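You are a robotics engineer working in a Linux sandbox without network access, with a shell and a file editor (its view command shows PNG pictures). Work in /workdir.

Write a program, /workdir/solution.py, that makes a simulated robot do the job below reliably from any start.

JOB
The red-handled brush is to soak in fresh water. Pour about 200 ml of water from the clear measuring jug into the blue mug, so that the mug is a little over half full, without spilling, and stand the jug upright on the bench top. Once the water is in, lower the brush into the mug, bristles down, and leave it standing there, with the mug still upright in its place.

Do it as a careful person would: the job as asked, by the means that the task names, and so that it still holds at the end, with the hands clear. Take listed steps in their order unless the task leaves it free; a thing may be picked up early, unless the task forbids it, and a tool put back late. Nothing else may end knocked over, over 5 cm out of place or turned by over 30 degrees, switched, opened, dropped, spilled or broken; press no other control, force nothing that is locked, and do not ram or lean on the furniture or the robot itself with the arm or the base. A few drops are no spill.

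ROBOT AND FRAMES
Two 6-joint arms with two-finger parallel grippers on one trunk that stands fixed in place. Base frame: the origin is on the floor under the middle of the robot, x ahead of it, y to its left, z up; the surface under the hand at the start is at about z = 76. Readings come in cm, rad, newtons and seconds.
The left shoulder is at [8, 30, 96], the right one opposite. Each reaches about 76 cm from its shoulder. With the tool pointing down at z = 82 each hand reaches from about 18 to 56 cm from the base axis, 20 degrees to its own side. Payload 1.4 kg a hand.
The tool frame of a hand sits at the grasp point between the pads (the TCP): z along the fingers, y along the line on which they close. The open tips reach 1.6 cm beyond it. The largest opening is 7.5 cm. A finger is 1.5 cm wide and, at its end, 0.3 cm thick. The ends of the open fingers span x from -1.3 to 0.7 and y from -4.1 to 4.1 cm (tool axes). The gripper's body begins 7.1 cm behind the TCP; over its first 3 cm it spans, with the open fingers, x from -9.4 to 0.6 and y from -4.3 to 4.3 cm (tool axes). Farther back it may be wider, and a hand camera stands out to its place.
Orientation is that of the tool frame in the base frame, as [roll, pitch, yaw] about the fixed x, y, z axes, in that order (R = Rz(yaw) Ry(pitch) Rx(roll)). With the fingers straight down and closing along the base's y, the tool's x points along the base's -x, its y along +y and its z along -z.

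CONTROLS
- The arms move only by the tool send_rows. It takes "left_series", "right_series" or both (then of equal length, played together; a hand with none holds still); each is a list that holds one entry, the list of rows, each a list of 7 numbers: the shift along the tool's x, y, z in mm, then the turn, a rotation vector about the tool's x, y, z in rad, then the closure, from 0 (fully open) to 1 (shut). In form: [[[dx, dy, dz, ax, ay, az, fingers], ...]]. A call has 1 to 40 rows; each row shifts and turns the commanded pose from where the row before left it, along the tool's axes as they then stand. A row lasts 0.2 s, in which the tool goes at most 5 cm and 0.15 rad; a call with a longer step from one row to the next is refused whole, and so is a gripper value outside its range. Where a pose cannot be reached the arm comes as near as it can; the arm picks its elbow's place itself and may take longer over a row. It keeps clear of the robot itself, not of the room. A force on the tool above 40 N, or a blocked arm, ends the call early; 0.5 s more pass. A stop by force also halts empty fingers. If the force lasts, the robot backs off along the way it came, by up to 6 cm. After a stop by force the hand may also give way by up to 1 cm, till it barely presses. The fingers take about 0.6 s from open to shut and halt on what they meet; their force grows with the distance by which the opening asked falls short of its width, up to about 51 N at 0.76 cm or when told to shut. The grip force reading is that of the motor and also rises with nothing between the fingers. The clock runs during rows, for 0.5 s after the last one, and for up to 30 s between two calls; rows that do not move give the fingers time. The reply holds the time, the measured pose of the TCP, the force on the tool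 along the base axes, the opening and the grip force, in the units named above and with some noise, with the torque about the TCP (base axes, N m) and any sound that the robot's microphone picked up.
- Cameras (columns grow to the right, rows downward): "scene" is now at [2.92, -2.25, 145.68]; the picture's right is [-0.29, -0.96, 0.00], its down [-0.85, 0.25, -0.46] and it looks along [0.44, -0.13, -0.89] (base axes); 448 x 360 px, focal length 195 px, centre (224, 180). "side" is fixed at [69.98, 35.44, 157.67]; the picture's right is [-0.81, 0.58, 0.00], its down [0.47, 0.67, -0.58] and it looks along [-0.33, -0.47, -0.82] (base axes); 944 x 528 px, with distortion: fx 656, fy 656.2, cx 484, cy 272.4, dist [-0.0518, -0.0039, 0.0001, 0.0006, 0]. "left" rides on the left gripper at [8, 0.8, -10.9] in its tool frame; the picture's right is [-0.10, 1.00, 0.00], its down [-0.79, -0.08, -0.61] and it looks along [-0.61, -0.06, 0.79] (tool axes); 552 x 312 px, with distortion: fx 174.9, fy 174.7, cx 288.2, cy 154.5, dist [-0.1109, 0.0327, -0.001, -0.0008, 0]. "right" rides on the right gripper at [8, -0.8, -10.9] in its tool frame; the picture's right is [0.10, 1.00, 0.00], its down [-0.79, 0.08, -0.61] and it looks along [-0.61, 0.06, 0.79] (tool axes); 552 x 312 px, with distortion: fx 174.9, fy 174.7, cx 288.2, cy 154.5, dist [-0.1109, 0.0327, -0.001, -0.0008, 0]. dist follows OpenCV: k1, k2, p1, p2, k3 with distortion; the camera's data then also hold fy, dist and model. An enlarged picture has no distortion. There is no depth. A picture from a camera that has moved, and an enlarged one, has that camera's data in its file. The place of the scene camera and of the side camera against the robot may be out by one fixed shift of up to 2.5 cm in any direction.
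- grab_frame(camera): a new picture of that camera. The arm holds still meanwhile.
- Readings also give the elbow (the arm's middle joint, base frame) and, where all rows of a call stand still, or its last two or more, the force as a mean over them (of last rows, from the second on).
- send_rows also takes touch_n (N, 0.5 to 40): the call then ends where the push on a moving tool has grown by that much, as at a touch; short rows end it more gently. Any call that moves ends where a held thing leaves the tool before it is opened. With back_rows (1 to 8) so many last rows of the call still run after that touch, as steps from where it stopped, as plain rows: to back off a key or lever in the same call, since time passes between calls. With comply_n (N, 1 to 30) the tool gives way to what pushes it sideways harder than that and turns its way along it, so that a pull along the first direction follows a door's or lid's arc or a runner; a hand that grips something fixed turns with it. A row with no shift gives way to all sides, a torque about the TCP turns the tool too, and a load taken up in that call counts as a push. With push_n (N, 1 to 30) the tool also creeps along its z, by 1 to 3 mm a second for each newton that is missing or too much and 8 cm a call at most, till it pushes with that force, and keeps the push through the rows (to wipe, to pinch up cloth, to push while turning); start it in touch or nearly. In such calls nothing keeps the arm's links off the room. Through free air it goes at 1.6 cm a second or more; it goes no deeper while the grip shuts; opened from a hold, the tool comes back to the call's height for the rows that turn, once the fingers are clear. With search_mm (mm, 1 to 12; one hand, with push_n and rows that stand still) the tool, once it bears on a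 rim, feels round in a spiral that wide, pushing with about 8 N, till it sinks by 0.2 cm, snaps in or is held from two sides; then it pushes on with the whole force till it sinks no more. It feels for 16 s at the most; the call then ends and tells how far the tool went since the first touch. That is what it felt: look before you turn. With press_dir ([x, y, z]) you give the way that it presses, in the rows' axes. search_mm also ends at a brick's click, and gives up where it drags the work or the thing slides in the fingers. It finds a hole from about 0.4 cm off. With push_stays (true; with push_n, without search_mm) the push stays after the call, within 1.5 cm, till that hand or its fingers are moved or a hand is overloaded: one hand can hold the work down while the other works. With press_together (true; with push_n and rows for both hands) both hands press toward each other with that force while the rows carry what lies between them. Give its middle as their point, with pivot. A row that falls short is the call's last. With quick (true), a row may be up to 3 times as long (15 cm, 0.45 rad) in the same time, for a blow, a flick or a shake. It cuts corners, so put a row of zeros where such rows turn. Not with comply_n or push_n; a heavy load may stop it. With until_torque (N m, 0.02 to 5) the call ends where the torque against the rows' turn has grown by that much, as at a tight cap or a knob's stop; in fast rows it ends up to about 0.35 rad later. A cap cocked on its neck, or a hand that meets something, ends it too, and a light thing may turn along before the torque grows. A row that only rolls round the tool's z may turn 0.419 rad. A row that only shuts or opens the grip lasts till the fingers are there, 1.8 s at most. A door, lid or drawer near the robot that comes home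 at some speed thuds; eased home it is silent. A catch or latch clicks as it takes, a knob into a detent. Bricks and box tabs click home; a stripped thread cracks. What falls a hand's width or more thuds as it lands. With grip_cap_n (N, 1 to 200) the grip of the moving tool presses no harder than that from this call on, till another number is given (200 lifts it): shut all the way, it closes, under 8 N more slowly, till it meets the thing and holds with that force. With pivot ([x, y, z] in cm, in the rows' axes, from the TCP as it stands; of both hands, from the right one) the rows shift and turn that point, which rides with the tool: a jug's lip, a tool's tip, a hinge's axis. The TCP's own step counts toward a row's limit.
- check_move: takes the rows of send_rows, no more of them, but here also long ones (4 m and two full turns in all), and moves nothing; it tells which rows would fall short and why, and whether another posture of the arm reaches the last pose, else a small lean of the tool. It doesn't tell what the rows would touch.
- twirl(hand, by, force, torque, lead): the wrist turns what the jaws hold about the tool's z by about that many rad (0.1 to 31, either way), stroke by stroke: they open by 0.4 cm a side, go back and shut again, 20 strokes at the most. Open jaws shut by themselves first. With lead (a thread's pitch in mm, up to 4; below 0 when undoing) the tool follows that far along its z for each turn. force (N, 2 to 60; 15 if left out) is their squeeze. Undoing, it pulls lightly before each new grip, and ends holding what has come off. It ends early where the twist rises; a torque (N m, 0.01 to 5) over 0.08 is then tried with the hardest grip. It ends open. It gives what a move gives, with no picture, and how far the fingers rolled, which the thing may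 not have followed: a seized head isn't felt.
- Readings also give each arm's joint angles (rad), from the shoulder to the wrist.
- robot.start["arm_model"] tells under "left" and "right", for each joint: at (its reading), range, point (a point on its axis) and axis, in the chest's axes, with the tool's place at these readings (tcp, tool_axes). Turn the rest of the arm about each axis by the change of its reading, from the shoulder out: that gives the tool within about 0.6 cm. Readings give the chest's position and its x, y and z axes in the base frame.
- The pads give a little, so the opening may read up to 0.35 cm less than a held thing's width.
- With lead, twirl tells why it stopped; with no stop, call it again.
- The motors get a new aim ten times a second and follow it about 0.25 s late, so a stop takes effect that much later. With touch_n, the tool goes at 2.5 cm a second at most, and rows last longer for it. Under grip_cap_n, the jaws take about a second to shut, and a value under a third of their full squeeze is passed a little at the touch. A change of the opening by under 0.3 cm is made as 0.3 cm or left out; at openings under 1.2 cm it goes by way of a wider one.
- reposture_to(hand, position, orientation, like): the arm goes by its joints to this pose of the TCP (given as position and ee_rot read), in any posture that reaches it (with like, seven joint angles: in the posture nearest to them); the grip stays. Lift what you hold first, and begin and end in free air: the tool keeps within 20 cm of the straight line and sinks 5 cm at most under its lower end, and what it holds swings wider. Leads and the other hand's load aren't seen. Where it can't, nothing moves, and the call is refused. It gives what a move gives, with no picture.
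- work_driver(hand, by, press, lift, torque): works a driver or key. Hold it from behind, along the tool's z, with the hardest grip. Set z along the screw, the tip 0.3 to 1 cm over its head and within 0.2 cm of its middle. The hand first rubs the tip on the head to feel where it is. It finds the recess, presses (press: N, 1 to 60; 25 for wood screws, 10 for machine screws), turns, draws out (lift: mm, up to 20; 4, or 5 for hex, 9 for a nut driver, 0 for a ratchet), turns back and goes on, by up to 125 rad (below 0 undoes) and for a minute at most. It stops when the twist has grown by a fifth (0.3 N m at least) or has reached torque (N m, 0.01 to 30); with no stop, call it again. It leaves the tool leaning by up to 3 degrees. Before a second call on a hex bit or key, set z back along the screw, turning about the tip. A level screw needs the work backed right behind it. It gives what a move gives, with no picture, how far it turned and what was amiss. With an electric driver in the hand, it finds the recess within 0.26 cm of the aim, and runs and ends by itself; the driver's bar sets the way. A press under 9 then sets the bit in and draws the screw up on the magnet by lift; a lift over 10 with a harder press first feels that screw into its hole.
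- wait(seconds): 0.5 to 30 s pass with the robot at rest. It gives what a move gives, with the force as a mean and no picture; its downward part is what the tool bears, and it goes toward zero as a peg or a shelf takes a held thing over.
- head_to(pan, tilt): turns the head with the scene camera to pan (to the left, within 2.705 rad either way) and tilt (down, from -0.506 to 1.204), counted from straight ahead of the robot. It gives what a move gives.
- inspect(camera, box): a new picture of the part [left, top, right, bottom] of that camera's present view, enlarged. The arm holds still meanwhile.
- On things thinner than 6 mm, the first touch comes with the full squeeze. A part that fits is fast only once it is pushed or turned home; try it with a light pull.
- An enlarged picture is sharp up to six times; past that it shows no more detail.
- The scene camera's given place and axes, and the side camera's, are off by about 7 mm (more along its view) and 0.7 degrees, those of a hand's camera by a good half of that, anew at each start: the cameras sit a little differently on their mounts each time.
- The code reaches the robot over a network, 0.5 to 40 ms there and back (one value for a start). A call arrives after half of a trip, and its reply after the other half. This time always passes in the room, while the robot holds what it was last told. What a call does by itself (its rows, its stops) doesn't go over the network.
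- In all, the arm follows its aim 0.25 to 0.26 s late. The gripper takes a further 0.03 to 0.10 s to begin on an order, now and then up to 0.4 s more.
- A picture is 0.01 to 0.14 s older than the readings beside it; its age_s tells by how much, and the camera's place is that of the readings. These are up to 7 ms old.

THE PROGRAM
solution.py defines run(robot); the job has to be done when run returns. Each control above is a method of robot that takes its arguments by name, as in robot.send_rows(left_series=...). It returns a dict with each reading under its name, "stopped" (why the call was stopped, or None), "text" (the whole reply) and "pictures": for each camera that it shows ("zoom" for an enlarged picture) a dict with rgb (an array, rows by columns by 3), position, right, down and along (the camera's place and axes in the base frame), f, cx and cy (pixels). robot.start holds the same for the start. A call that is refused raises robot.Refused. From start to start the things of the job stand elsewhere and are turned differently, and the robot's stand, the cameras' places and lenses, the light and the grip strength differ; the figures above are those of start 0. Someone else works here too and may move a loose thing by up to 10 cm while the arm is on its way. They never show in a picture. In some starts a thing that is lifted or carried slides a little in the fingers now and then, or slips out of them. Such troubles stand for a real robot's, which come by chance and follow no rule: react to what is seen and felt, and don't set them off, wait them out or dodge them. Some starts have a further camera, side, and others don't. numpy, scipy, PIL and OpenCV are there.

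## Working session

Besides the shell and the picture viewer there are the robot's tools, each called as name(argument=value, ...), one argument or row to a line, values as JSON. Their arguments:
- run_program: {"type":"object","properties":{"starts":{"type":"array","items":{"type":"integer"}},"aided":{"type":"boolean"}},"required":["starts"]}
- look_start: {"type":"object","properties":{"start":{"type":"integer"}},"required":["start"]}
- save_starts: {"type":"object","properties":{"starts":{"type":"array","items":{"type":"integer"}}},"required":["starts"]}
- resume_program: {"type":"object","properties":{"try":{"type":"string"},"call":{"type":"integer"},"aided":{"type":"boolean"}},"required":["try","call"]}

Start 0 reads:
time: 0.0
left_position: [39.77, 29.97, 88.55]
left_ee_rot: [3.135, 0.005, 3.133]
left_wrist_force: [0.0, -0.1, -0.2]
left_moment: [0.03, 0.01, -0.05]
left_gripper_width: 7.51
left_finger_force: 0.1
left_joint angles: [0.005, 0.464, 0.0, 1.627, 1.045, 1.578, -0.003]
left_elbow: [19.78, 29.9, 119.61]
right_position: [39.73, -30.07, 88.45]
right_ee_rot: [3.135, 0.002, -3.14]
right_wrist_force: [0.2, -0.4, -0.8]
right_moment: [0.01, -0.01, 0.02]
right_gripper_width: 7.51
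right_finger_force: 0.1
right_joint angles: [-0.005, 0.468, 0.0, 1.628, 1.045, 1.564, -0.005]
right_elbow: [19.9, -30.11, 119.61]
chest position: [0.0, 0.0, 96.01]
chest axes: [[1.0, 0.0, 0.0], [0.0, 1.0, 0.0], [0.0, 0.0, 1.0]]
head pan, tilt: [-0.29, 1.098]
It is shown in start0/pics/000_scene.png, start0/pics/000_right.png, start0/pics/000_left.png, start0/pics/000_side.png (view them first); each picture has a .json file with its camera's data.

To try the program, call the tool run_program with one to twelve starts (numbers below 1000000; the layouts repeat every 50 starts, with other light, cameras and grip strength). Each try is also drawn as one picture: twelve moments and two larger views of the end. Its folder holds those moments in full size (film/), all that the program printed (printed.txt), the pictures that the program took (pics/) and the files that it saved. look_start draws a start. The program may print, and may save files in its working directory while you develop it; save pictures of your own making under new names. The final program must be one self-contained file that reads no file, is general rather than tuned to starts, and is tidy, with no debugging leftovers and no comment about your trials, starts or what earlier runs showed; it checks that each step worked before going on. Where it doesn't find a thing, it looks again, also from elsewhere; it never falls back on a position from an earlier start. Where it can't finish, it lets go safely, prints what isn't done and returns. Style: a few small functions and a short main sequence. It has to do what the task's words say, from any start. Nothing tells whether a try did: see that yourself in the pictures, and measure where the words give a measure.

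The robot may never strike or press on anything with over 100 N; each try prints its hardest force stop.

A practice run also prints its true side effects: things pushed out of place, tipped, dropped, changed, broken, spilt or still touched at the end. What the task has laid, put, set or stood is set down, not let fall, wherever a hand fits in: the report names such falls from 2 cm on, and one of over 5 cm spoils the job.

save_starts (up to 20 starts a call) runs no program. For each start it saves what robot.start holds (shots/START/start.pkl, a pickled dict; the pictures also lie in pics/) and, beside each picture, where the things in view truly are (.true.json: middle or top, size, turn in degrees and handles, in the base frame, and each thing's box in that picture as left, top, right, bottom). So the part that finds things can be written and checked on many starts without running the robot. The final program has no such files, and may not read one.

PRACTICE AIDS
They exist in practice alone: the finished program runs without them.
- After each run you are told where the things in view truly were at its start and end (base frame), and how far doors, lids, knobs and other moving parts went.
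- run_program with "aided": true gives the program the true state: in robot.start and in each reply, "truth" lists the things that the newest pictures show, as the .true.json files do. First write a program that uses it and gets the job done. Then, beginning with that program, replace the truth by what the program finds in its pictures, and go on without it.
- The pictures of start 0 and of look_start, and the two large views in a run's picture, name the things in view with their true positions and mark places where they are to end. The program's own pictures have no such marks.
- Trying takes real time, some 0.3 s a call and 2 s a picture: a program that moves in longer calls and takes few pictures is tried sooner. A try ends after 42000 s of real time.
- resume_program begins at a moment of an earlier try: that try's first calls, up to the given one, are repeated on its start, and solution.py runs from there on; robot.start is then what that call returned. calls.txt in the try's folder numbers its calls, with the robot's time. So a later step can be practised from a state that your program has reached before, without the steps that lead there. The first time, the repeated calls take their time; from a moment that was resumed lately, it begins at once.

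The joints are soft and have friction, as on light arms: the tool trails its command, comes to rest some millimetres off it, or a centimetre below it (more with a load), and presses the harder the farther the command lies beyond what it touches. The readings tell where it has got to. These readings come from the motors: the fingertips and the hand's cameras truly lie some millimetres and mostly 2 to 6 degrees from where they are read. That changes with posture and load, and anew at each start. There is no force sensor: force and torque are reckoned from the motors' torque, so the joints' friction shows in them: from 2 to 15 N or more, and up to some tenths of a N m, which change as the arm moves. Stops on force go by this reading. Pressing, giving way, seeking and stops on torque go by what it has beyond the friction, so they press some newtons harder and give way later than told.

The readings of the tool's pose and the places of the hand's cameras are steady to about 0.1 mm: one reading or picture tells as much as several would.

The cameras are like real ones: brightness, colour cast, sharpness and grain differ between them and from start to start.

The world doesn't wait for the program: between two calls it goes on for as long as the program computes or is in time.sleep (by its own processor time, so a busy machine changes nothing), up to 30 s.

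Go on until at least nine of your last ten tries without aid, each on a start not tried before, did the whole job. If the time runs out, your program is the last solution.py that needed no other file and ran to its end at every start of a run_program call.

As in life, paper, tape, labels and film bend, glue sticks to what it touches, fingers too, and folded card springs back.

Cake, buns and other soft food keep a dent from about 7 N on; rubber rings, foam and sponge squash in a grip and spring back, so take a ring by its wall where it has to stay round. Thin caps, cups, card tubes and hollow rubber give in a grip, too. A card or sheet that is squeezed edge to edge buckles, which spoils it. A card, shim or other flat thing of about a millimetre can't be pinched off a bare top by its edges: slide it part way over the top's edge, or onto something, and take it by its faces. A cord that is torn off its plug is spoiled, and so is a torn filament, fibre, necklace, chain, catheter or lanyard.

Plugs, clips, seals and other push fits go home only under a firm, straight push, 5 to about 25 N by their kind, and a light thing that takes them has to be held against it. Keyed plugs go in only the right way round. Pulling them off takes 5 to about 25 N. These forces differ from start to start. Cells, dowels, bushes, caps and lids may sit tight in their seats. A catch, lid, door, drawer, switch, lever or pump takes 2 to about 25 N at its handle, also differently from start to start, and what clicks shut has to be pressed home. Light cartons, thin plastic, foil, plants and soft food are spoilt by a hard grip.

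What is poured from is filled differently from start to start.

```bash
cd /workdir; ls -laR . | head -50; cat start0/pics/*.json; nproc; free -g; python3 -V
```

```text
.:
total 16
drwxr-xr-x  4 agent agent 4096 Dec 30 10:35 .
drwxr-xr-x 22 root  root  4096 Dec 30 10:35 ..
drwxr-xr-x  2 agent agent 4096 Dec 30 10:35 pics
drwxr-xr-x  3 agent agent 4096 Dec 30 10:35 start0

./pics:
total 8
drwxr-xr-x 2 agent agent 4096 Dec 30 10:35 .
drwxr-xr-x 4 agent agent 4096 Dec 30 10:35 ..

./start0:
total 12
drwxr-xr-x 3 agent agent 4096 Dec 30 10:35 .
drwxr-xr-x 4 agent agent 4096 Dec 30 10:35 ..
drwxr-xr-x 2 agent agent 4096 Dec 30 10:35 pics

./start0/pics:
total 1268
drwxr-xr-x 2 agent agent   4096 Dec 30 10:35 .
drwxr-xr-x 3 agent agent   4096 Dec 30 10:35 ..
-rw-r--r-- 1 agent agent    271 Jan  1  1970 000_left.json
-rw-r--r-- 1 agent agent 206485 Jan  1  1970 000_left.png
-rw-r--r-- 1 agent agent    275 Jan  1  1970 000_right.json
-rw-r--r-- 1 agent agent 204428 Jan  1  1970 000_right.png
-rw-r--r-- 1 agent agent    194 Jan  1  1970 000_scene.json
-rw-r--r-- 1 agent agent 275575 Jan  1  1970 000_scene.png
-rw-r--r-- 1 agent agent    274 Jan  1  1970 000_side.json
-rw-r--r-- 1 agent agent 580100 Jan  1  1970 000_side.png
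{"position": [31.7, 30.85, 99.4], "right": [0.1058, 0.9944, 0.006], "down": [0.7845, -0.0872, 0.6139], "along": [0.611, -0.0602, -0.7893], "f": 174.9, "cx": 288.2, "cy": 154.5, "fy": 174.7, "dist": [-0.1109, 0.0327, -0.001, -0.0008, 0], "model": "radial", "age_s": 0.105}{"position": [31.81, -30.96, 99.43], "right": [-0.0988, 0.9951, 0.0062], "down": [0.7871, 0.0743, 0.6123], "along": [0.6089, 0.0653, -0.7905], "f": 174.9, "cx": 288.2, "cy": 154.5, "fy": 174.7, "dist": [-0.1109, 0.0327, -0.001, -0.0008, 0], "model": "radial", "age_s": 0.122}{"position": [2.92, -2.25, 145.68], "right": [-0.2859, -0.9583, 0.0], "down": [-0.8529, 0.2544, -0.4559], "along": [0.4369, -0.1303, -0.89], "f": 195.4, "cx": 224.0, "cy": 180.0, "age_s": 0.126}{"position": [69.98, 35.44, 157.67], "right": [-0.8146, 0.5801, 0.0], "down": [0.4745, 0.6663, -0.5752], "along": [-0.3336, -0.4685, -0.818], "f": 656.0, "cx": 484.0, "cy": 272.4, "fy": 656.2, "dist": [-0.0518, -0.0039, 0.0001, 0.0006, 0], "model": "radial", "age_s": 0.106}2
               total        used        free      shared  buff/cache   available
Mem:               3           0           3           0           0           3
Swap:              0           0           0
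Python 3.13.15
```

View /workdir/start0/pics/000_scene.png

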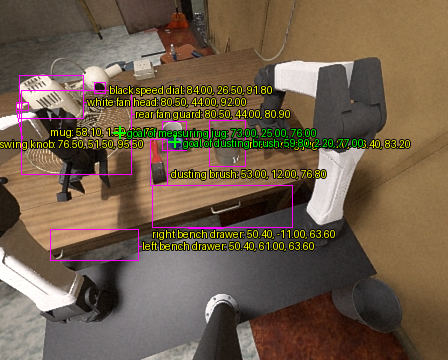

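View /workdir/start0/pics/000_side.png

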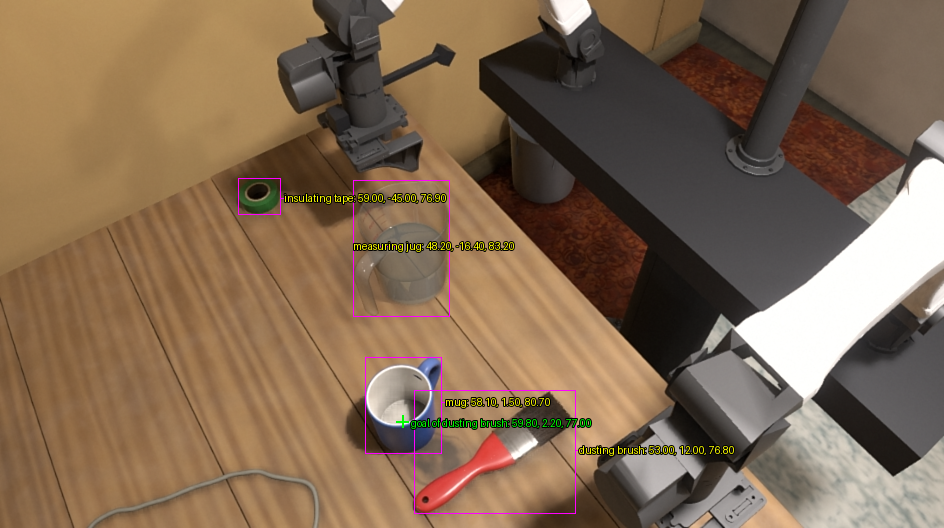

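View /workdir/start0/pics/000_left.png

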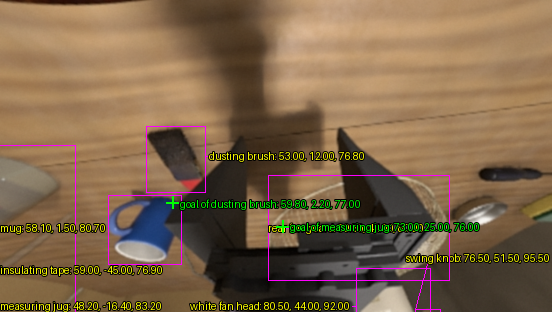

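View /workdir/start0/pics/000_right.png

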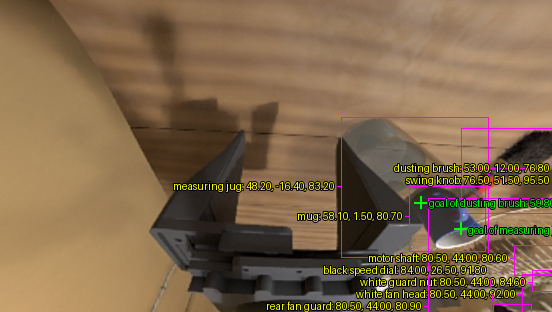

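save_starts(
  starts=[0,1,2,3,4,5,6,7,8,9,10,11,12,13,14,15,16,17,18,19],
)

```text
shots/0: start.pkl, pics/000_scene.true.json, pics/000_right.true.json, pics/000_left.true.json, pics/000_side.true.json
shots/1: start.pkl, pics/000_scene.true.json, pics/000_right.true.json, pics/000_left.true.json, pics/000_side.true.json
shots/2: start.pkl, pics/000_scene.true.json, pics/000_right.true.json, pics/000_left.true.json, pics/000_side.true.json
shots/3: start.pkl, pics/000_scene.true.json, pics/000_right.true.json, pics/000_left.true.json, pics/000_side.true.json
shots/4: start.pkl, pics/000_scene.true.json, pics/000_right.true.json, pics/000_left.true.json, pics/000_side.true.json
shots/5: start.pkl, pics/000_scene.true.json, pics/000_right.true.json, pics/000_left.true.json, pics/000_side.true.json
shots/6: start.pkl, pics/000_scene.true.json, pics/000_right.true.json, pics/000_left.true.json, pics/000_side.true.json
shots/7: start.pkl, pics/000_scene.true.json, pics/000_right.true.json, pics/000_left.true.json, pics/000_side.true.json
shots/8: start.pkl, pics/000_scene.true.json, pics/000_right.true.json, pics/000_left.true.json, pics/000_side.true.json
shots/9: start.pkl, pics/000_scene.true.json, pics/000_right.true.json, pics/000_left.true.json, pics/000_side.true.json
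shots/10: start.pkl, pics/000_scene.true.json, pics/000_right.true.json, pics/000_left.true.json, pics/000_side.true.json
shots/11: start.pkl, pics/000_scene.true.json, pics/000_right.true.json, pics/000_left.true.json, pics/000_side.true.json
shots/12: start.pkl, pics/000_scene.true.json, pics/000_right.true.json, pics/000_left.true.json, pics/000_side.true.json
shots/13: start.pkl, pics/000_scene.true.json, pics/000_right.true.json, pics/000_left.true.json, pics/000_side.true.json
shots/14: start.pkl, pics/000_scene.true.json, pics/000_right.true.json, pics/000_left.true.json, pics/000_side.true.json
shots/15: start.pkl, pics/000_scene.true.json, pics/000_right.true.json, pics/000_left.true.json, pics/000_side.true.json
shots/16: start.pkl, pics/000_scene.true.json, pics/000_right.true.json, pics/000_left.true.json, pics/000_side.true.json
shots/17: start.pkl, pics/000_scene.true.json, pics/000_right.true.json, pics/000_left.true.json, pics/000_side.true.json
shots/18: start.pkl, pics/000_scene.true.json, pics/000_right.true.json, pics/000_left.true.json, pics/000_side.true.json
shots/19: start.pkl, pics/000_scene.true.json, pics/000_right.true.json, pics/000_left.true.json, pics/000_side.true.json
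```

```bash
cd /workdir; ls shots/0 shots/0/pics; cat shots/0/pics/000_scene.true.json; echo; python3 -c "
import pickle, numpy as np
d=pickle.load(open('shots/0/start.pkl','rb'))
for k,v in d.items():
    if k=='pictures':
        for c,p in v.items(): print(c,{a:(b.shape if a=='rgb' else b) for a,b in p.items()})
    else: print(k,':',v)
"; pip list 2>/dev/null; which gcc g++ cc
```

```text
shots/0:
pics
start.pkl

shots/0/pics:
000_left.json
000_left.png
000_left.true.json
000_right.json
000_right.png
000_right.true.json
000_scene.json
000_scene.png
000_scene.true.json
000_side.json
000_side.png
000_side.true.json
{"time_s": 0.0, "things": [{"name": "measuring jug", "centre": [48.2, -16.4, 83.2], "size": [17.3, 12.0, 14.5], "yaw": 23.0, "tilt": 0, "foot_top_z": [76.0, 90.5], "handles": [[55.7, -13.3, 84.0]], "box": [209, 120, 245, 166]}, {"name": "mug", "centre": [58.1, 1.5, 80.7], "size": [11.6, 7.8, 9.5], "yaw": -159.0, "tilt": 0, "foot_top_z": [76.0, 85.5], "handles": [[53.1, -0.4, 81.5]], "box": [162, 121, 186, 150]}, {"name": "wooden bench top", "top": [73.0, 25.0, 76.0], "size": [156.0, 86.0], "yaw": -90.0}, {"name": "dusting brush", "centre": [53.0, 12.0, 76.8], "size": [22.0, 5.1, 1.7], "yaw": -180.0, "tilt": 0, "foot_top_z": [76.0, 77.7], "handles": [[59.4, 12.0, 76.8]], "box": [150, 139, 167, 185]}, {"name": "insulating tape", "centre": [59.0, -45.0, 76.9], "size": [6.2, 6.2, 1.9], "yaw": -90.0, "tilt": 0, "foot_top_z": [76.0, 77.9]}, {"name": "right bench drawer", "centre": [50.4, -11.0, 63.6], "handles": [[27.6, -11.0, 66.0]], "moves": "slides", "axis": [-1.0, 0.0, 0.0], "now": 0.0, "shut_open": [0.0, 34.0], "box": [152, 185, 292, 227]}, {"name": "left bench drawer", "centre": [50.4, 61.0, 63.6], "handles": [[27.6, 61.0, 66.0]], "moves": "slides", "axis":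 [-1.0, 0.0, 0.0], "now": 0.0, "shut_open": [0.0, 34.0], "box": [50, 229, 138, 260]}, {"name": "swing knob", "centre": [76.5, 51.5, 95.5], "handles": [[76.4, 51.8, 95.5]], "moves": "slides", "axis": [0.47, -0.88, 0.0], "now": 0.0, "shut_open": [0.0, 0.8], "box": [16, 102, 28, 110]}, {"name": "white fan head", "centre": [80.5, 44.0, 92.0], "size": [13.2, 13.9, 16.3], "yaw": -152.0, "tilt": 180, "foot_top_z": [83.9, 100.2], "box": [19, 75, 83, 118]}, {"name": "white guard nut", "centre": [80.5, 44.0, 84.6], "size": [7.2, 7.2, 1.7], "yaw": -152.0, "tilt": 180, "foot_top_z": [83.8, 85.5]}, {"name": "rear fan guard", "centre": [80.5, 44.0, 80.9], "size": [45.8, 45.3, 9.9], "yaw": -152.0, "tilt": 180, "foot_top_z": [76.0, 85.9], "box": [21, 90, 131, 174]}, {"name": "motor shaft", "centre": [80.5, 44.0, 80.6], "moves": "turns", "axis": [0.0, 0.0, -1.0], "pivot": [80.5, 44.0, 83.0], "now": 0.0, "shut_open": [0.0, 360.0]}, {"name": "black speed dial", "centre": [84.0, 26.5, 91.8], "handles": [[83.5, 26.3, 91.8]], "moves": "turns", "axis": [0.96, 0.29, 0.0], "pivot": [84.6, 26.6, 91.8], "now": 0.0, "shut_open": [0.0, 135.0], "box": [94, 82, 105, 93]}]}
stopped : None
text : time: 0.0
left_position: [39.77, 29.97, 88.55]
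left_ee_rot: [3.135, 0.005, 3.133]
left_wrist_force: [0.0, -0.1, -0.2]
left_moment: [0.03, 0.01, -0.05]
left_gripper_width: 7.51
left_finger_force: 0.1
left_joint angles: [0.005, 0.464, 0.0, 1.627, 1.045, 1.578, -0.003]
left_elbow: [19.78, 29.9, 119.61]
right_position: [39.73, -30.07, 88.45]
right_ee_rot: [3.135, 0.002, -3.14]
right_wrist_force: [0.2, -0.4, -0.8]
right_moment: [0.01, -0.01, 0.02]
right_gripper_width: 7.51
right_finger_force: 0.1
right_joint angles: [-0.005, 0.468, 0.0, 1.628, 1.045, 1.564, -0.005]
right_elbow: [19.9, -30.11, 119.61]
chest position: [0.0, 0.0, 96.01]
chest axes: [[1.0, 0.0, 0.0], [0.0, 1.0, 0.0], [0.0, 0.0, 1.0]]
head pan, tilt: [-0.29, 1.098]
time : 0.0
left_position : [39.77, 29.97, 88.55]
left_ee_rot : [3.135, 0.005, 3.133]
left_wrist_force : [0.0, -0.1, -0.2]
left_moment : [0.03, 0.01, -0.05]
left_gripper_width : 7.51
left_finger_force : 0.1
left_joint angles : [0.005, 0.464, 0.0, 1.627, 1.045, 1.578, -0.003]
left_elbow : [19.78, 29.9, 119.61]
right_position : [39.73, -30.07, 88.45]
right_ee_rot : [3.135, 0.002, -3.14]
right_wrist_force : [0.2, -0.4, -0.8]
right_moment : [0.01, -0.01, 0.02]
right_gripper_width : 7.51
right_finger_force : 0.1
right_joint angles : [-0.005, 0.468, 0.0, 1.628, 1.045, 1.564, -0.005]
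right_elbow : [19.9, -30.11, 119.61]
chest position : [0.0, 0.0, 96.01]
chest axes : [[1.0, 0.0, 0.0], [0.0, 1.0, 0.0], [0.0, 0.0, 1.0]]
head pan, tilt : [-0.29, 1.098]
scene {'position': array([  2.92,  -2.25, 145.68]), 'right': array([-0.2859, -0.9583,  0.    ]), 'down': array([-0.8529,  0.2544, -0.4559]), 'along': array([ 0.4369, -0.1303, -0.89  ]), 'f': 195.4, 'cx': 224.0, 'cy': 180.0, 'age_s': 0.126, 'rgb': (360, 448, 3)}
right {'position': array([ 31.81, -30.96,  99.43]), 'right': array([-0.0988,  0.9951,  0.0062]), 'down': array([0.7871, 0.0743, 0.6123]), 'along': array([ 0.6089,  0.0653, -0.7905]), 'f': 174.9, 'cx': 288.2, 'cy': 154.5, 'fy': 174.7, 'dist': array([-0.1109,  0.0327, -0.001 , -0.0008,  0.    ]), 'model': 'radial', 'age_s': 0.122, 'rgb': (312, 552, 3)}
left {'position': array([31.7 , 30.85, 99.4 ]), 'right': array([0.1058, 0.9944, 0.006 ]), 'down': array([ 0.7845, -0.0872,  0.6139]), 'along': array([ 0.611 , -0.0602, -0.7893]), 'f': 174.9, 'cx': 288.2, 'cy': 154.5, 'fy': 174.7, 'dist': array([-0.1109,  0.0327, -0.001 , -0.0008,  0.    ]), 'model': 'radial', 'age_s': 0.105, 'rgb': (312, 552, 3)}
side {'position': array([ 69.98,  35.44, 157.67]), 'right': array([-0.8146,  0.5801,  0.    ]), 'down': array([ 0.4745,  0.6663, -0.5752]), 'along': array([-0.3336, -0.4685, -0.818 ]), 'f': 656.0, 'cx': 484.0, 'cy': 272.4, 'fy': 656.2, 'dist': array([-0.0518, -0.0039,  0.0001,  0.0006,  0.    ]), 'model': 'radial', 'age_s': 0.106, 'rgb': (528, 944, 3)}
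arm_model : {'left': {'at': [0.00454, 0.46478, 0.0, 1.62717, 1.04528, 1.57743, -0.00436], 'range': [[-2.58309, 3.01942], [-1.53589, 2.05949], [0.0, 0.0], [0.03491, 3.05433], [-1.53589, 1.53589], [0.03491, 3.10669], [-2.05949, 2.05949]], 'point': [[6.0, 30.0, -4.09], [8.0, 29.99, 0.0], [8.0, 29.99, 0.0], [19.83, 29.93, 23.6], [44.07, 29.82, 16.6], [48.05, 29.81, 9.22], [44.12, 29.85, 5.67]], 'axis': [[0.0, 0.0, -1.0], [0.0045, 1.0, 0.0], [0.0, 0.0, 0.0], [0.0045, 1.0, 0.0], [0.0045, 1.0, 0.0], [1.0, -0.0045, 0.0044], [-0.0044, -0.0066, 1.0]], 'slides': [False, False, False, False, False, False, False], 'tcp': [39.78, 29.98, -7.44], 'tool_axes': [[-1.0, 0.0088, -0.0044], [0.0088, 0.9999, 0.0066], [0.0044, 0.0066, -1.0]]}, 'right': {'at': [-0.00454, 0.46775, 0.0, 1.62787, 1.0451, 1.56364, -0.00576], 'range': [[-2.58309, 3.01942], [-1.53589, 2.05949], [0.0, 0.0], [0.03491, 3.05433], [-1.53589, 1.53589], [0.03491, 3.10669], [-2.05949, 2.05949]], 'point': [[6.0, -30.0, -4.09], [8.0, -30.01, 0.0], [8.0, -30.01, 0.0], [19.9, -30.06, 23.56], [44.11, -30.17, 16.48], [48.07, -30.19, 9.09], [44.12, -30.15, 5.55]], 'axis': [[0.0, 0.0, 1.0], [0.0046, 1.0, 0.0], [0.0, 0.0, 0.0], [0.0046, 1.0, 0.0], [0.0046, 1.0, 0.0], [-1.0, 0.0046, -0.001], [0.001, 0.0071, -1.0]], 'slides': [False, False, False, False, False, False, False], 'tcp': [39.74, -30.06, -7.55], 'tool_axes': [[-1.0, -0.0011, -0.001], [-0.0011, 1.0, 0.0071], [0.001, 0.0071, -1.0]]}}which: no gcc in (/usr/local/sbin:/usr/local/bin:/usr/sbin:/usr/bin:/sbin:/bin)
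which: no g++ in (/usr/local/sbin:/usr/local/bin:/usr/sbin:/usr/bin:/sbin:/bin)
which: no cc in (/usr/local/sbin:/usr/local/bin:/usr/sbin:/usr/bin:/sbin:/bin)
```

```bash
cd /workdir; cat > summ.py <<'E'
import json,pickle,glob,sys,os
for s in sorted(int(x) for x in os.listdir('shots')):
    d=pickle.load(open(f'shots/{s}/start.pkl','rb'))
    th={}
    for f in glob.glob(f'shots/{s}/pics/*.true.json'):
        for t in json.load(open(f))['things']: th[t['name']]=t
    print(s,list(d['pictures']),d['left_position'],d['right_position'],d['head pan, tilt'],d['chest position'], d['pictures']['scene']['position'], d['pictures']['scene']['f'], d['pictures'].get('side',{}).get('position'))
    for n,t in th.items():
        if n in('measuring jug','mug','dusting brush','wooden bench top'):
            print('    ',n,t.get('centre',t.get('top')),t['size'],t['yaw'],t.get('handles'))
    print('     others:',[(n,t.get('centre',t.get('top'))[:2]) for n,t in th.items() if n not in('measuring jug','mug','dusting brush','wooden bench top') and 'drawer' not in n and 'moves' not in t])
E
python3 summ.py; python3 -c "
import scipy,cv2,numpy,PIL;print(scipy.__version__,cv2.__version__,numpy.__version__,PIL.__version__)"; python3 -c "import matplotlib"; python3 -c "import mujoco"; python3 -c "import torch"; python3 -c "import sklearn"
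```

```text
0 ['scene', 'right', 'left', 'side'] [39.77, 29.97, 88.55] [39.73, -30.07, 88.45] [-0.29, 1.098] [0.0, 0.0, 96.01] [  2.92  -2.25 145.68] 195.4 [ 69.98  35.44 157.67]
     measuring jug [48.2, -16.4, 83.2] [17.3, 12.0, 14.5] 23.0 [[55.7, -13.3, 84.0]]
     mug [58.1, 1.5, 80.7] [11.6, 7.8, 9.5] -159.0 [[53.1, -0.4, 81.5]]
     wooden bench top [73.0, 25.0, 76.0] [156.0, 86.0] -90.0 None
     dusting brush [53.0, 12.0, 76.8] [22.0, 5.1, 1.7] -180.0 [[59.4, 12.0, 76.8]]
     others: [('insulating tape', [59.0, -45.0]), ('white fan head', [80.5, 44.0]), ('white guard nut', [80.5, 44.0]), ('rear fan guard', [80.5, 44.0])]
1 ['scene', 'right', 'left', 'side'] [39.71, 29.99, 88.55] [39.46, -30.07, 88.44] [-0.307, 1.038] [-0.02, -0.01, 96.02] [  3.41  -2.53 146.16] 212.9 [ 90.78 -14.58 164.77]
     measuring jug [58.1, -24.3, 83.2] [17.3, 12.0, 14.5] 163.0 [[50.4, -21.9, 84.0]]
     mug [50.9, 1.7, 80.7] [11.6, 7.8, 9.5] 135.0 [[47.1, 5.5, 81.5]]
     wooden bench top [68.0, 30.0, 76.0] [156.0, 86.0] -90.0 None
     dusting brush [48.0, 17.0, 76.8] [22.0, 5.1, 1.7] -180.0 [[54.4, 17.0, 76.8]]
     others: [('insulating tape', [54.0, -40.0]), ('white fan head', [75.5, 49.0]), ('white guard nut', [75.5, 49.0]), ('rear fan guard', [75.5, 49.0]), ('cross-head pivot bolt', [80.9, 39.0]), ('round fan neck', [82.3, 36.1])]
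2 ['scene', 'right', 'left', 'side'] [39.66, 30.22, 88.5] [39.75, -30.07, 88.42] [-0.232, 1.079] [0.01, 0.01, 96.01] [  3.21  -1.84 145.84] 231.2 [ 98.89   3.7  148.27]
     measuring jug [44.0, -11.9, 83.2] [17.3, 12.0, 14.5] 62.0 [[47.7, -4.8, 84.0]]
     mug [62.6, 4.5, 80.7] [11.6, 7.8, 9.5] 119.0 [[60.1, 9.2, 81.5]]
     wooden bench top [73.0, 30.0, 76.0] [156.0, 86.0] -90.0 None
     dusting brush [53.0, 17.0, 76.8] [22.0, 5.1, 1.7] -180.0 [[59.4, 17.0, 76.8]]
     others: [('insulating tape', [59.0, -40.0])]
3 ['scene', 'right', 'left', 'side'] [39.93, 30.0, 88.45] [39.73, -30.18, 88.42] [-0.113, 0.84] [0.01, 0.0, 96.01] [  5.42  -1.14 148.01] 200.3 [ 76.89  48.65 151.68]
     measuring jug [60.8, -21.0, 83.2] [17.3, 12.0, 14.5] 88.0 [[61.1, -13.0, 84.0]]
     mug [60.1, 2.9, 80.7] [11.6, 7.8, 9.5] 35.0 [[64.4, 6.0, 81.5]]
     wooden bench top [78.0, 35.0, 76.0] [156.0, 86.0] -90.0 None
     dusting brush [58.5, 18.2, 76.8] [22.0, 5.1, 1.7] -176.0 [[64.9, 18.7, 76.8]]
     others: [('insulating tape', [64.0, -35.0])]
4 ['scene', 'right', 'left', 'side'] [39.74, 30.27, 88.49] [39.73, -30.26, 88.45] [-0.091, 1.042] [0.01, -0.02, 96.0] [  3.74  -0.76 146.13] 199.3 [ 80.27 -32.2  157.53]
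     measuring jug [55.3, -14.7, 83.2] [17.3, 12.0, 14.5] 143.0 [[48.9, -9.9, 84.0]]
     mug [49.7, 11.3, 80.7] [11.6, 7.8, 9.5] 88.0 [[49.8, 16.6, 81.5]]
     wooden bench top [73.0, 35.0, 76.0] [156.0, 86.0] -90.0 None
     dusting brush [41.0, 16.0, 76.8] [22.0, 5.1, 1.7] -91.0 [[41.1, 22.4, 76.8]]
     others: [('insulating tape', [59.0, -35.0])]
5 ['scene', 'right', 'left', 'side'] [39.75, 30.26, 88.48] [30.62, -30.0, 88.41] [-0.323, 1.014] [-0.0, -0.0, 96.01] [  3.58  -2.73 146.36] 193.5 [ 73.99 -37.89 155.49]
     measuring jug [43.7, -19.6, 83.2] [17.3, 12.0, 14.5] -115.0 [[40.2, -26.9, 84.0]]
     mug [49.3, 2.8, 80.7] [11.6, 7.8, 9.5] -152.0 [[44.6, 0.3, 81.5]]
     wooden bench top [73.0, 30.0, 76.0] [156.0, 86.0] -90.0 None
     dusting brush [53.0, 17.0, 76.8] [22.0, 5.1, 1.7] -180.0 [[59.4, 17.0, 76.8]]
     others: [('insulating tape', [59.0, -40.0])]
6 ['scene', 'right', 'left', 'side'] [39.34, 30.08, 88.93] [49.71, -30.0, 87.69] [-0.358, 0.995] [0.01, -0.0, 95.99] [  3.64  -3.09 146.53] 211.6 [ 91.22  -0.65 156.84]
     measuring jug [40.3, -27.9, 83.2] [17.3, 12.0, 14.5] 17.0 [[48.0, -25.6, 84.0]]
     mug [61.5, -0.5, 80.7] [11.6, 7.8, 9.5] -73.0 [[63.1, -5.6, 81.5]]
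     wooden bench top [68.0, 25.0, 76.0] [156.0, 86.0] -90.0 None
     dusting brush [39.3, 1.2, 76.8] [22.0, 5.1, 1.7] -163.0 [[45.5, 3.1, 76.8]]
     others: [('insulating tape', [54.0, -45.0]), ('white fan head', [75.5, 44.0]), ('white guard nut', [75.5, 44.0]), ('rear fan guard', [75.5, 44.0]), ('cross-head pivot bolt', [80.9, 34.0]), ('round fan neck', [82.3, 31.1])]
7 ['scene', 'right', 'left', 'side'] [39.68, 29.75, 88.47] [30.64, -30.19, 88.44] [-0.375, 0.899] [0.01, -0.01, 95.99] [  4.35  -3.52 147.42] 192.4 [100.66  38.95 140.01]
     measuring jug [48.4, -25.9, 83.2] [17.3, 12.0, 14.5] -142.0 [[42.1, -30.8, 84.0]]
     mug [69.9, 8.8, 80.7] [11.6, 7.8, 9.5] 171.0 [[64.6, 9.6, 81.5]]
     wooden bench top [78.0, 30.0, 76.0] [156.0, 86.0] -90.0 None
     dusting brush [53.1, 5.2, 76.8] [22.0, 5.1, 1.7] -75.0 [[51.4, 11.4, 76.8]]
     others: [('insulating tape', [64.0, -40.0])]
8 ['scene', 'right', 'left', 'side'] [39.28, 30.08, 89.14] [39.72, -30.05, 88.44] [-0.166, 1.044] [-0.01, -0.01, 96.0] [  3.64  -1.39 146.11] 187.9 [131.85  31.99 168.36]
     measuring jug [61.3, -19.5, 83.2] [17.3, 12.0, 14.5] 166.0 [[53.5, -17.6, 84.0]]
     mug [55.8, 9.2, 80.7] [11.6, 7.8, 9.5] 102.0 [[54.7, 14.5, 81.5]]
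     wooden bench top [73.0, 35.0, 76.0] [156.0, 86.0] -90.0 None
     dusting brush [53.0, 22.0, 76.8] [22.0, 5.1, 1.7] -180.0 [[59.4, 22.0, 76.8]]
     others: [('insulating tape', [59.0, -35.0])]
9 ['scene', 'right', 'left', 'side'] [39.77, 29.86, 88.56] [39.81, -30.05, 88.49] [-0.485, 1.056] [0.02, 0.0, 95.99] [  2.69  -3.85 146.02] 218.1 [ 74.63  39.46 153.03]
     measuring jug [40.3, -10.5, 83.2] [17.3, 12.0, 14.5] 102.0 [[38.5, -2.6, 84.0]]
     mug [62.8, -10.3, 80.7] [11.6, 7.8, 9.5] -85.0 [[63.3, -15.6, 81.5]]
     wooden bench top [68.0, 25.0, 76.0] [156.0, 86.0] -90.0 None
     dusting brush [48.0, 12.0, 76.8] [22.0, 5.1, 1.7] -180.0 [[54.4, 12.0, 76.8]]
     others: [('insulating tape', [54.0, -45.0]), ('white fan head', [75.5, 44.0]), ('white guard nut', [75.5, 44.0]), ('rear fan guard', [75.5, 44.0]), ('round fan neck', [82.3, 31.1]), ('grey motor lead', [81.0, 33.7])]
10 ['scene', 'right', 'left', 'side'] [39.77, 30.05, 88.5] [39.39, -30.04, 88.45] [-0.473, 1.052] [0.0, 0.01, 96.0] [  2.76  -3.76 146.03] 191.4 [116.47 -15.6  142.23]
     measuring jug [59.8, -25.5, 83.2] [17.3, 12.0, 14.5] -37.0 [[66.2, -30.3, 84.0]]
     mug [64.3, -5.2, 80.7] [11.6, 7.8, 9.5] -141.0 [[60.2, -8.6, 81.5]]
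     wooden bench top [73.0, 25.0, 76.0] [156.0, 86.0] -90.0 None
     dusting brush [48.4, 7.3, 76.8] [22.0, 5.1, 1.7] -9.0 [[42.0, 8.3, 76.8]]
     others: [('insulating tape', [59.0, -45.0]), ('white fan head', [80.5, 44.0]), ('white guard nut', [80.5, 44.0]), ('rear fan guard', [80.5, 44.0])]
11 ['scene', 'right', 'left', 'side'] [39.81, 30.28, 88.51] [39.8, -30.04, 88.42] [-0.473, 1.063] [0.01, 0.01, 96.01] [  2.68  -3.72 145.95] 224.3 [100.51  30.8  144.7 ]
     measuring jug [51.6, -21.9, 83.2] [17.3, 12.0, 14.5] 151.0 [[44.6, -18.0, 84.0]]
     mug [66.0, -3.4, 80.7] [11.6, 7.8, 9.5] 100.0 [[65.1, 1.8, 81.5]]
     wooden bench top [73.0, 30.0, 76.0] [156.0, 86.0] -90.0 None
     dusting brush [48.7, 5.1, 76.8] [22.0, 5.1, 1.7] -42.0 [[43.9, 9.4, 76.8]]
     others: [('insulating tape', [59.0, -40.0]), ('white fan head', [80.5, 49.0]), ('white guard nut', [80.5, 49.0])]
12 ['scene', 'right', 'left', 'side'] [39.85, 29.69, 88.49] [39.77, -29.91, 88.41] [-0.312, 0.906] [-0.02, -0.0, 96.01] [  4.52  -2.93 147.36] 230.1 [104.95  17.35 143.09]
     measuring jug [52.6, -20.4, 83.2] [17.3, 12.0, 14.5] 99.0 [[51.3, -12.4, 84.0]]
     mug [59.8, 1.5, 80.7] [11.6, 7.8, 9.5] 166.0 [[54.6, 2.8, 81.5]]
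     wooden bench top [73.0, 30.0, 76.0] [156.0, 86.0] -90.0 None
     dusting brush [53.0, 17.0, 76.8] [22.0, 5.1, 1.7] -180.0 [[59.4, 17.0, 76.8]]
     others: [('insulating tape', [59.0, -40.0])]
13 ['scene', 'right', 'left', 'side'] [39.66, 30.12, 88.47] [49.59, -30.31, 87.36] [-0.38, 0.892] [0.0, -0.01, 96.01] [  4.38  -3.6  147.48] 221.6 [ 76.14  22.65 159.37]
     measuring jug [37.2, -24.8, 83.2] [17.3, 12.0, 14.5] -30.0 [[44.1, -28.9, 84.0]]
     mug [40.8, -4.1, 80.7] [11.6, 7.8, 9.5] -127.0 [[37.6, -8.4, 81.5]]
     wooden bench top [68.0, 25.0, 76.0] [156.0, 86.0] -90.0 None
     dusting brush [48.0, 12.0, 76.8] [22.0, 5.1, 1.7] -180.0 [[54.4, 12.0, 76.8]]
     others: [('insulating tape', [54.0, -45.0]), ('white guard nut', [75.5, 44.0]), ('white fan head', [75.5, 44.0]), ('rear fan guard', [75.5, 44.0]), ('cross-head pivot bolt', [80.9, 34.0]), ('round fan neck', [82.3, 31.1])]
14 ['scene', 'right', 'left', 'side'] [39.74, 29.85, 88.53] [39.83, -30.0, 88.42] [-0.342, 1.075] [-0.01, -0.0, 95.99] [  2.99  -2.7  145.85] 221.5 [ 98.67  23.9  146.14]
     measuring jug [41.3, -15.1, 83.2] [17.3, 12.0, 14.5] 129.0 [[36.2, -8.9, 84.0]]
     mug [52.8, 4.5, 80.7] [11.6, 7.8, 9.5] -157.0 [[47.8, 2.4, 81.5]]
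     wooden bench top [73.0, 35.0, 76.0] [156.0, 86.0] -90.0 None
     dusting brush [53.0, 22.0, 76.8] [22.0, 5.1, 1.7] -180.0 [[59.4, 22.0, 76.8]]
     others: [('insulating tape', [59.0, -35.0])]
15 ['scene', 'right', 'left', 'side'] [39.81, 30.07, 88.46] [39.87, -29.97, 88.43] [-0.038, 0.824] [0.01, 0.0, 96.0] [  5.59  -0.4  148.16] 172.6 [103.68  -7.2  149.14]
     measuring jug [57.5, -17.3, 83.2] [17.3, 12.0, 14.5] -158.0 [[50.1, -20.3, 84.0]]
     mug [53.9, 6.7, 80.7] [11.6, 7.8, 9.5] 139.0 [[49.8, 10.2, 81.5]]
     wooden bench top [73.0, 35.0, 76.0] [156.0, 86.0] -90.0 None
     dusting brush [53.0, 22.0, 76.8] [22.0, 5.1, 1.7] -180.0 [[59.4, 22.0, 76.8]]
     others: [('insulating tape', [59.0, -35.0])]
16 ['scene', 'right', 'left', 'side'] [39.93, 29.75, 88.62] [39.72, -30.07, 88.5] [-0.485, 0.895] [-0.0, 0.0, 96.0] [  3.94  -4.5  147.45] 195.7 [ 82.1   33.85 155.99]
     measuring jug [51.6, -22.8, 83.2] [17.3, 12.0, 14.5] -76.0 [[53.5, -30.6, 84.0]]
     mug [62.9, -1.4, 80.7] [11.6, 7.8, 9.5] 151.0 [[58.2, 1.2, 81.5]]
     wooden bench top [73.0, 25.0, 76.0] [156.0, 86.0] -90.0 None
     dusting brush [39.6, 9.2, 76.8] [22.0, 5.1, 1.7] -79.0 [[38.4, 15.5, 76.8]]
     others: [('insulating tape', [59.0, -45.0]), ('white fan head', [80.5, 44.0]), ('white guard nut', [80.5, 44.0]), ('rear fan guard', [80.5, 44.0])]
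17 ['scene', 'right', 'left', 'side'] [39.74, 30.07, 88.54] [39.83, -29.86, 88.47] [-0.288, 0.829] [-0.01, -0.0, 96.01] [  5.15  -2.9  148.12] 216.8 [ 51.62 -61.23 152.72]
     measuring jug [68.9, -25.9, 83.2] [17.3, 12.0, 14.5] -89.0 [[69.1, -33.9, 84.0]]
     mug [64.4, -1.5, 80.7] [11.6, 7.8, 9.5] 135.0 [[60.6, 2.3, 81.5]]
     wooden bench top [78.0, 30.0, 76.0] [156.0, 86.0] -90.0 None
     dusting brush [64.9, 11.9, 76.8] [22.0, 5.1, 1.7] -3.0 [[58.5, 12.3, 76.8]]
     others: [('insulating tape', [64.0, -40.0])]
18 ['scene', 'right', 'left', 'side'] [39.92, 30.34, 88.5] [39.88, -30.25, 88.41] [0.003, 0.785] [0.01, 0.01, 95.99] [5.8700e+00 3.0000e-02 1.4855e+02] 175.3 [104.08 -27.97 148.11]
     measuring jug [57.9, -19.0, 83.2] [17.3, 12.0, 14.5] 67.0 [[61.1, -11.6, 84.0]]
     mug [68.2, 12.1, 80.7] [11.6, 7.8, 9.5] 117.0 [[65.8, 16.9, 81.5]]
     wooden bench top [78.0, 35.0, 76.0] [156.0, 86.0] -90.0 None
     dusting brush [48.5, 20.5, 76.8] [22.0, 5.1, 1.7] 97.0 [[49.3, 14.1, 76.8]]
     others: [('insulating tape', [64.0, -35.0])]
19 ['scene', 'right', 'left', 'side'] [39.83, 30.18, 88.63] [39.57, -29.98, 88.56] [-0.456, 0.92] [-0.01, -0.01, 95.99] [  3.9   -4.15 147.23] 199.2 [113.49 -17.7  181.62]
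     measuring jug [45.7, -18.8, 83.2] [17.3, 12.0, 14.5] -18.0 [[53.3, -21.3, 84.0]]
     mug [63.6, -5.8, 80.7] [11.6, 7.8, 9.5] 169.0 [[58.4, -4.8, 81.5]]
     wooden bench top [73.0, 25.0, 76.0] [156.0, 86.0] -90.0 None
     dusting brush [53.0, 12.0, 76.8] [22.0, 5.1, 1.7] -180.0 [[59.4, 12.0, 76.8]]
     others: [('insulating tape', [59.0, -45.0]), ('white fan head', [80.5, 44.0]), ('white guard nut', [80.5, 44.0]), ('rear fan guard', [80.5, 44.0])]
1.16.1 4.12.0 2.3.5 12.3.0Traceback (most recent call last):
  File "<string>", line 1, in <module>
    import matplotlib
ModuleNotFoundError: No module named 'matplotlib'
Traceback (most recent call last):
  File "<string>", line 1, in <module>
    import torch
ModuleNotFoundError: No module named 'torch'
Traceback (most recent call last):
  File "<string>", line 1, in <module>
    import sklearn
ModuleNotFoundError: No module named 'sklearn'
```

```bash
cd /workdir; python3 -c "
from PIL import Image
W=Image.new('RGB',(448*4,360*3))
for i in range(12):
    W.paste(Image.open(f'shots/{i}/pics/000_scene.png'),(448*(i%4),360*(i//4)))
W.save('pics/m1.png')"
```

```text
(no output)
```

View /workdir/pics/m1.png

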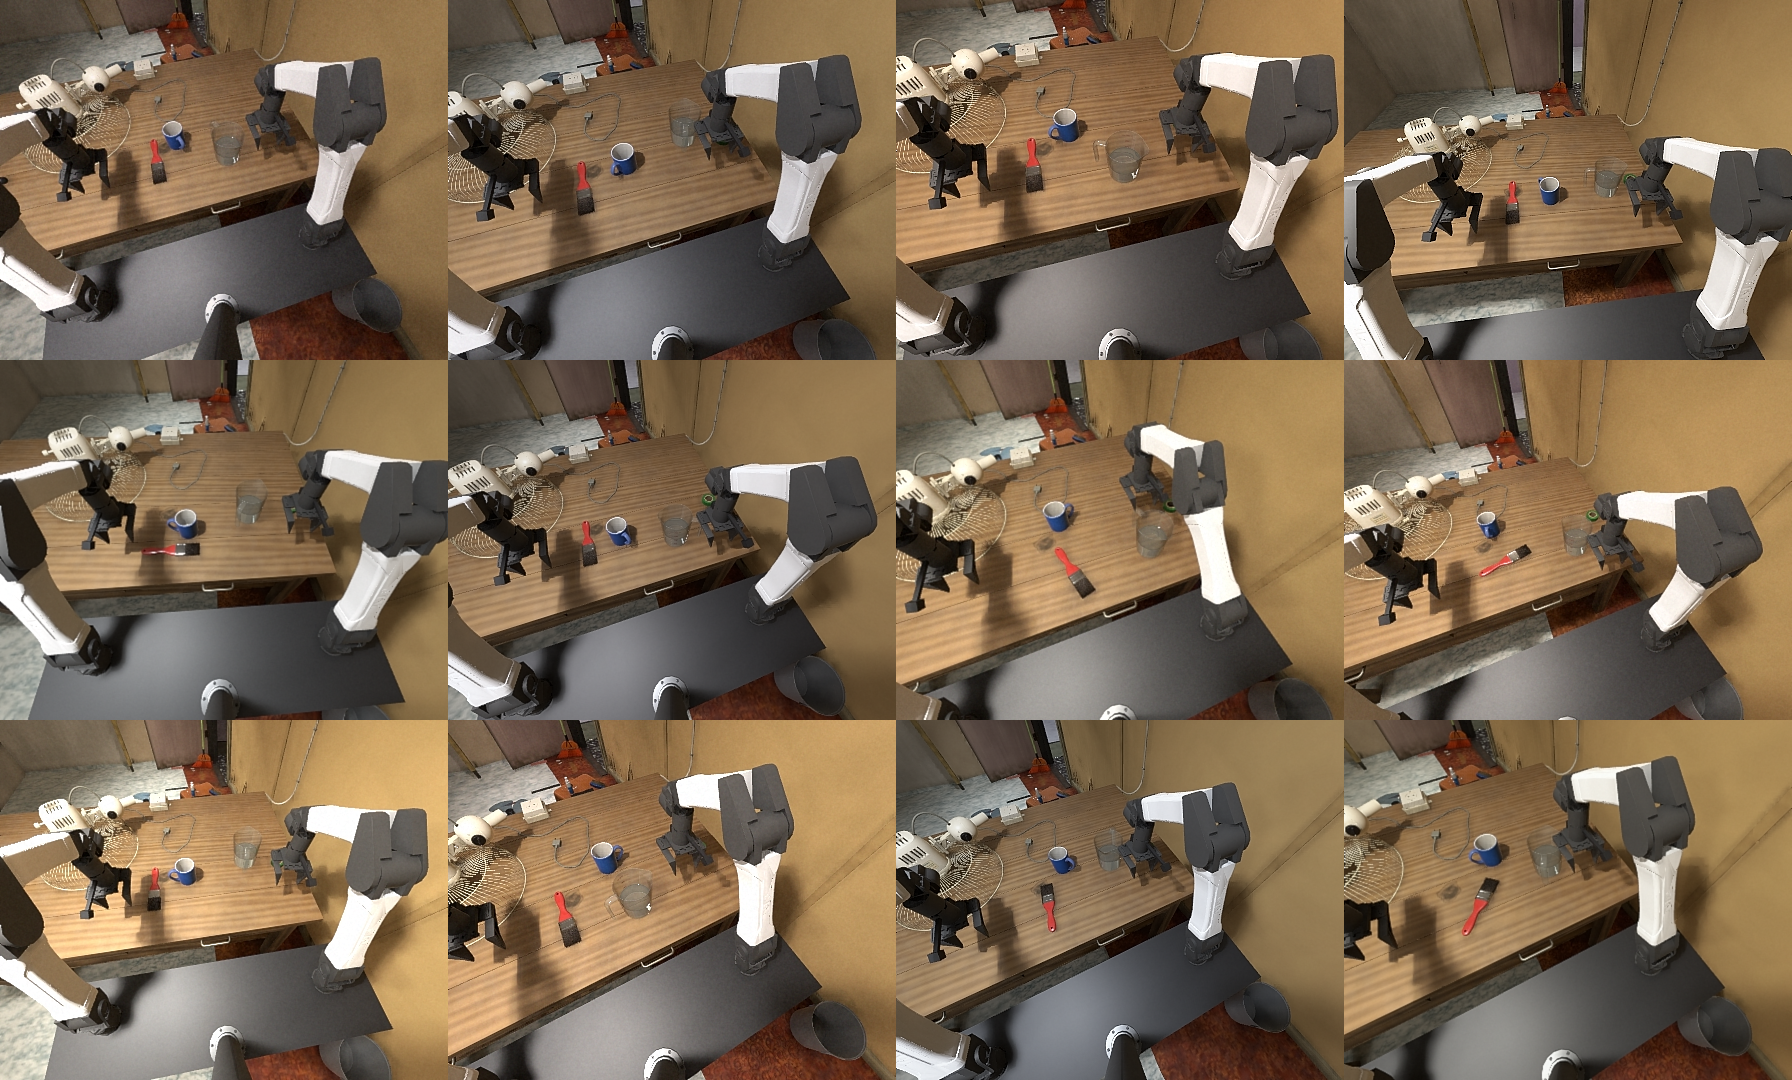

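save_starts(
  starts=[20,21,22,23,24,25,26,27,28,29,30,31,32,33,34,35,36,37,38,39],
)

```text
shots/20: start.pkl, pics/000_scene.true.json, pics/000_right.true.json, pics/000_left.true.json, pics/000_side.true.json
shots/21: start.pkl, pics/000_scene.true.json, pics/000_right.true.json, pics/000_left.true.json, pics/000_side.true.json
shots/22: start.pkl, pics/000_scene.true.json, pics/000_right.true.json, pics/000_left.true.json, pics/000_side.true.json
shots/23: start.pkl, pics/000_scene.true.json, pics/000_right.true.json, pics/000_left.true.json, pics/000_side.true.json
shots/24: start.pkl, pics/000_scene.true.json, pics/000_right.true.json, pics/000_left.true.json, pics/000_side.true.json
shots/25: start.pkl, pics/000_scene.true.json, pics/000_right.true.json, pics/000_left.true.json, pics/000_side.true.json
shots/26: start.pkl, pics/000_scene.true.json, pics/000_right.true.json, pics/000_left.true.json, pics/000_side.true.json
shots/27: start.pkl, pics/000_scene.true.json, pics/000_right.true.json, pics/000_left.true.json, pics/000_side.true.json
shots/28: start.pkl, pics/000_scene.true.json, pics/000_right.true.json, pics/000_left.true.json, pics/000_side.true.json
shots/29: start.pkl, pics/000_scene.true.json, pics/000_right.true.json, pics/000_left.true.json, pics/000_side.true.json
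shots/30: start.pkl, pics/000_scene.true.json, pics/000_right.true.json, pics/000_left.true.json, pics/000_side.true.json
shots/31: start.pkl, pics/000_scene.true.json, pics/000_right.true.json, pics/000_left.true.json, pics/000_side.true.json
shots/32: start.pkl, pics/000_scene.true.json, pics/000_right.true.json, pics/000_left.true.json, pics/000_side.true.json
shots/33: start.pkl, pics/000_scene.true.json, pics/000_right.true.json, pics/000_left.true.json, pics/000_side.true.json
shots/34: start.pkl, pics/000_scene.true.json, pics/000_right.true.json, pics/000_left.true.json, pics/000_side.true.json
shots/35: start.pkl, pics/000_scene.true.json, pics/000_right.true.json, pics/000_left.true.json, pics/000_side.true.json
shots/36: start.pkl, pics/000_scene.true.json, pics/000_right.true.json, pics/000_left.true.json, pics/000_side.true.json
shots/37: start.pkl, pics/000_scene.true.json, pics/000_right.true.json, pics/000_left.true.json, pics/000_side.true.json
shots/38: start.pkl, pics/000_scene.true.json, pics/000_right.true.json, pics/000_left.true.json, pics/000_side.true.json
shots/39: start.pkl, pics/000_scene.true.json, pics/000_right.true.json, pics/000_left.true.json, pics/000_side.true.json
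```

save_starts(
  starts=[40,41,42,43,44,45,46,47,48,49,50,51,52,100,101,1000,5001,77777],
)

```text
shots/40: start.pkl, pics/000_scene.true.json, pics/000_right.true.json, pics/000_left.true.json, pics/000_side.true.json
shots/41: start.pkl, pics/000_scene.true.json, pics/000_right.true.json, pics/000_left.true.json, pics/000_side.true.json
shots/42: start.pkl, pics/000_scene.true.json, pics/000_right.true.json, pics/000_left.true.json, pics/000_side.true.json
shots/43: start.pkl, pics/000_scene.true.json, pics/000_right.true.json, pics/000_left.true.json, pics/000_side.true.json
shots/44: start.pkl, pics/000_scene.true.json, pics/000_right.true.json, pics/000_left.true.json, pics/000_side.true.json
shots/45: start.pkl, pics/000_scene.true.json, pics/000_right.true.json, pics/000_left.true.json, pics/000_side.true.json
shots/46: start.pkl, pics/000_scene.true.json, pics/000_right.true.json, pics/000_left.true.json, pics/000_side.true.json
shots/47: start.pkl, pics/000_scene.true.json, pics/000_right.true.json, pics/000_left.true.json, pics/000_side.true.json
shots/48: start.pkl, pics/000_scene.true.json, pics/000_right.true.json, pics/000_left.true.json, pics/000_side.true.json
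shots/49: start.pkl, pics/000_scene.true.json, pics/000_right.true.json, pics/000_left.true.json, pics/000_side.true.json
shots/50: start.pkl, pics/000_scene.true.json, pics/000_right.true.json, pics/000_left.true.json, pics/000_side.true.json
shots/51: start.pkl, pics/000_scene.true.json, pics/000_right.true.json, pics/000_left.true.json, pics/000_side.true.json
shots/52: start.pkl, pics/000_scene.true.json, pics/000_right.true.json, pics/000_left.true.json, pics/000_side.true.json
shots/100: start.pkl, pics/000_scene.true.json, pics/000_right.true.json, pics/000_left.true.json, pics/000_side.true.json
shots/101: start.pkl, pics/000_scene.true.json, pics/000_right.true.json, pics/000_left.true.json, pics/000_side.true.json
shots/1000: start.pkl, pics/000_scene.true.json, pics/000_right.true.json, pics/000_left.true.json, pics/000_side.true.json
shots/5001: start.pkl, pics/000_scene.true.json, pics/000_right.true.json, pics/000_left.true.json, pics/000_side.true.json
shots/77777: start.pkl, pics/000_scene.true.json, pics/000_right.true.json, pics/000_left.true.json, pics/000_side.true.json
```

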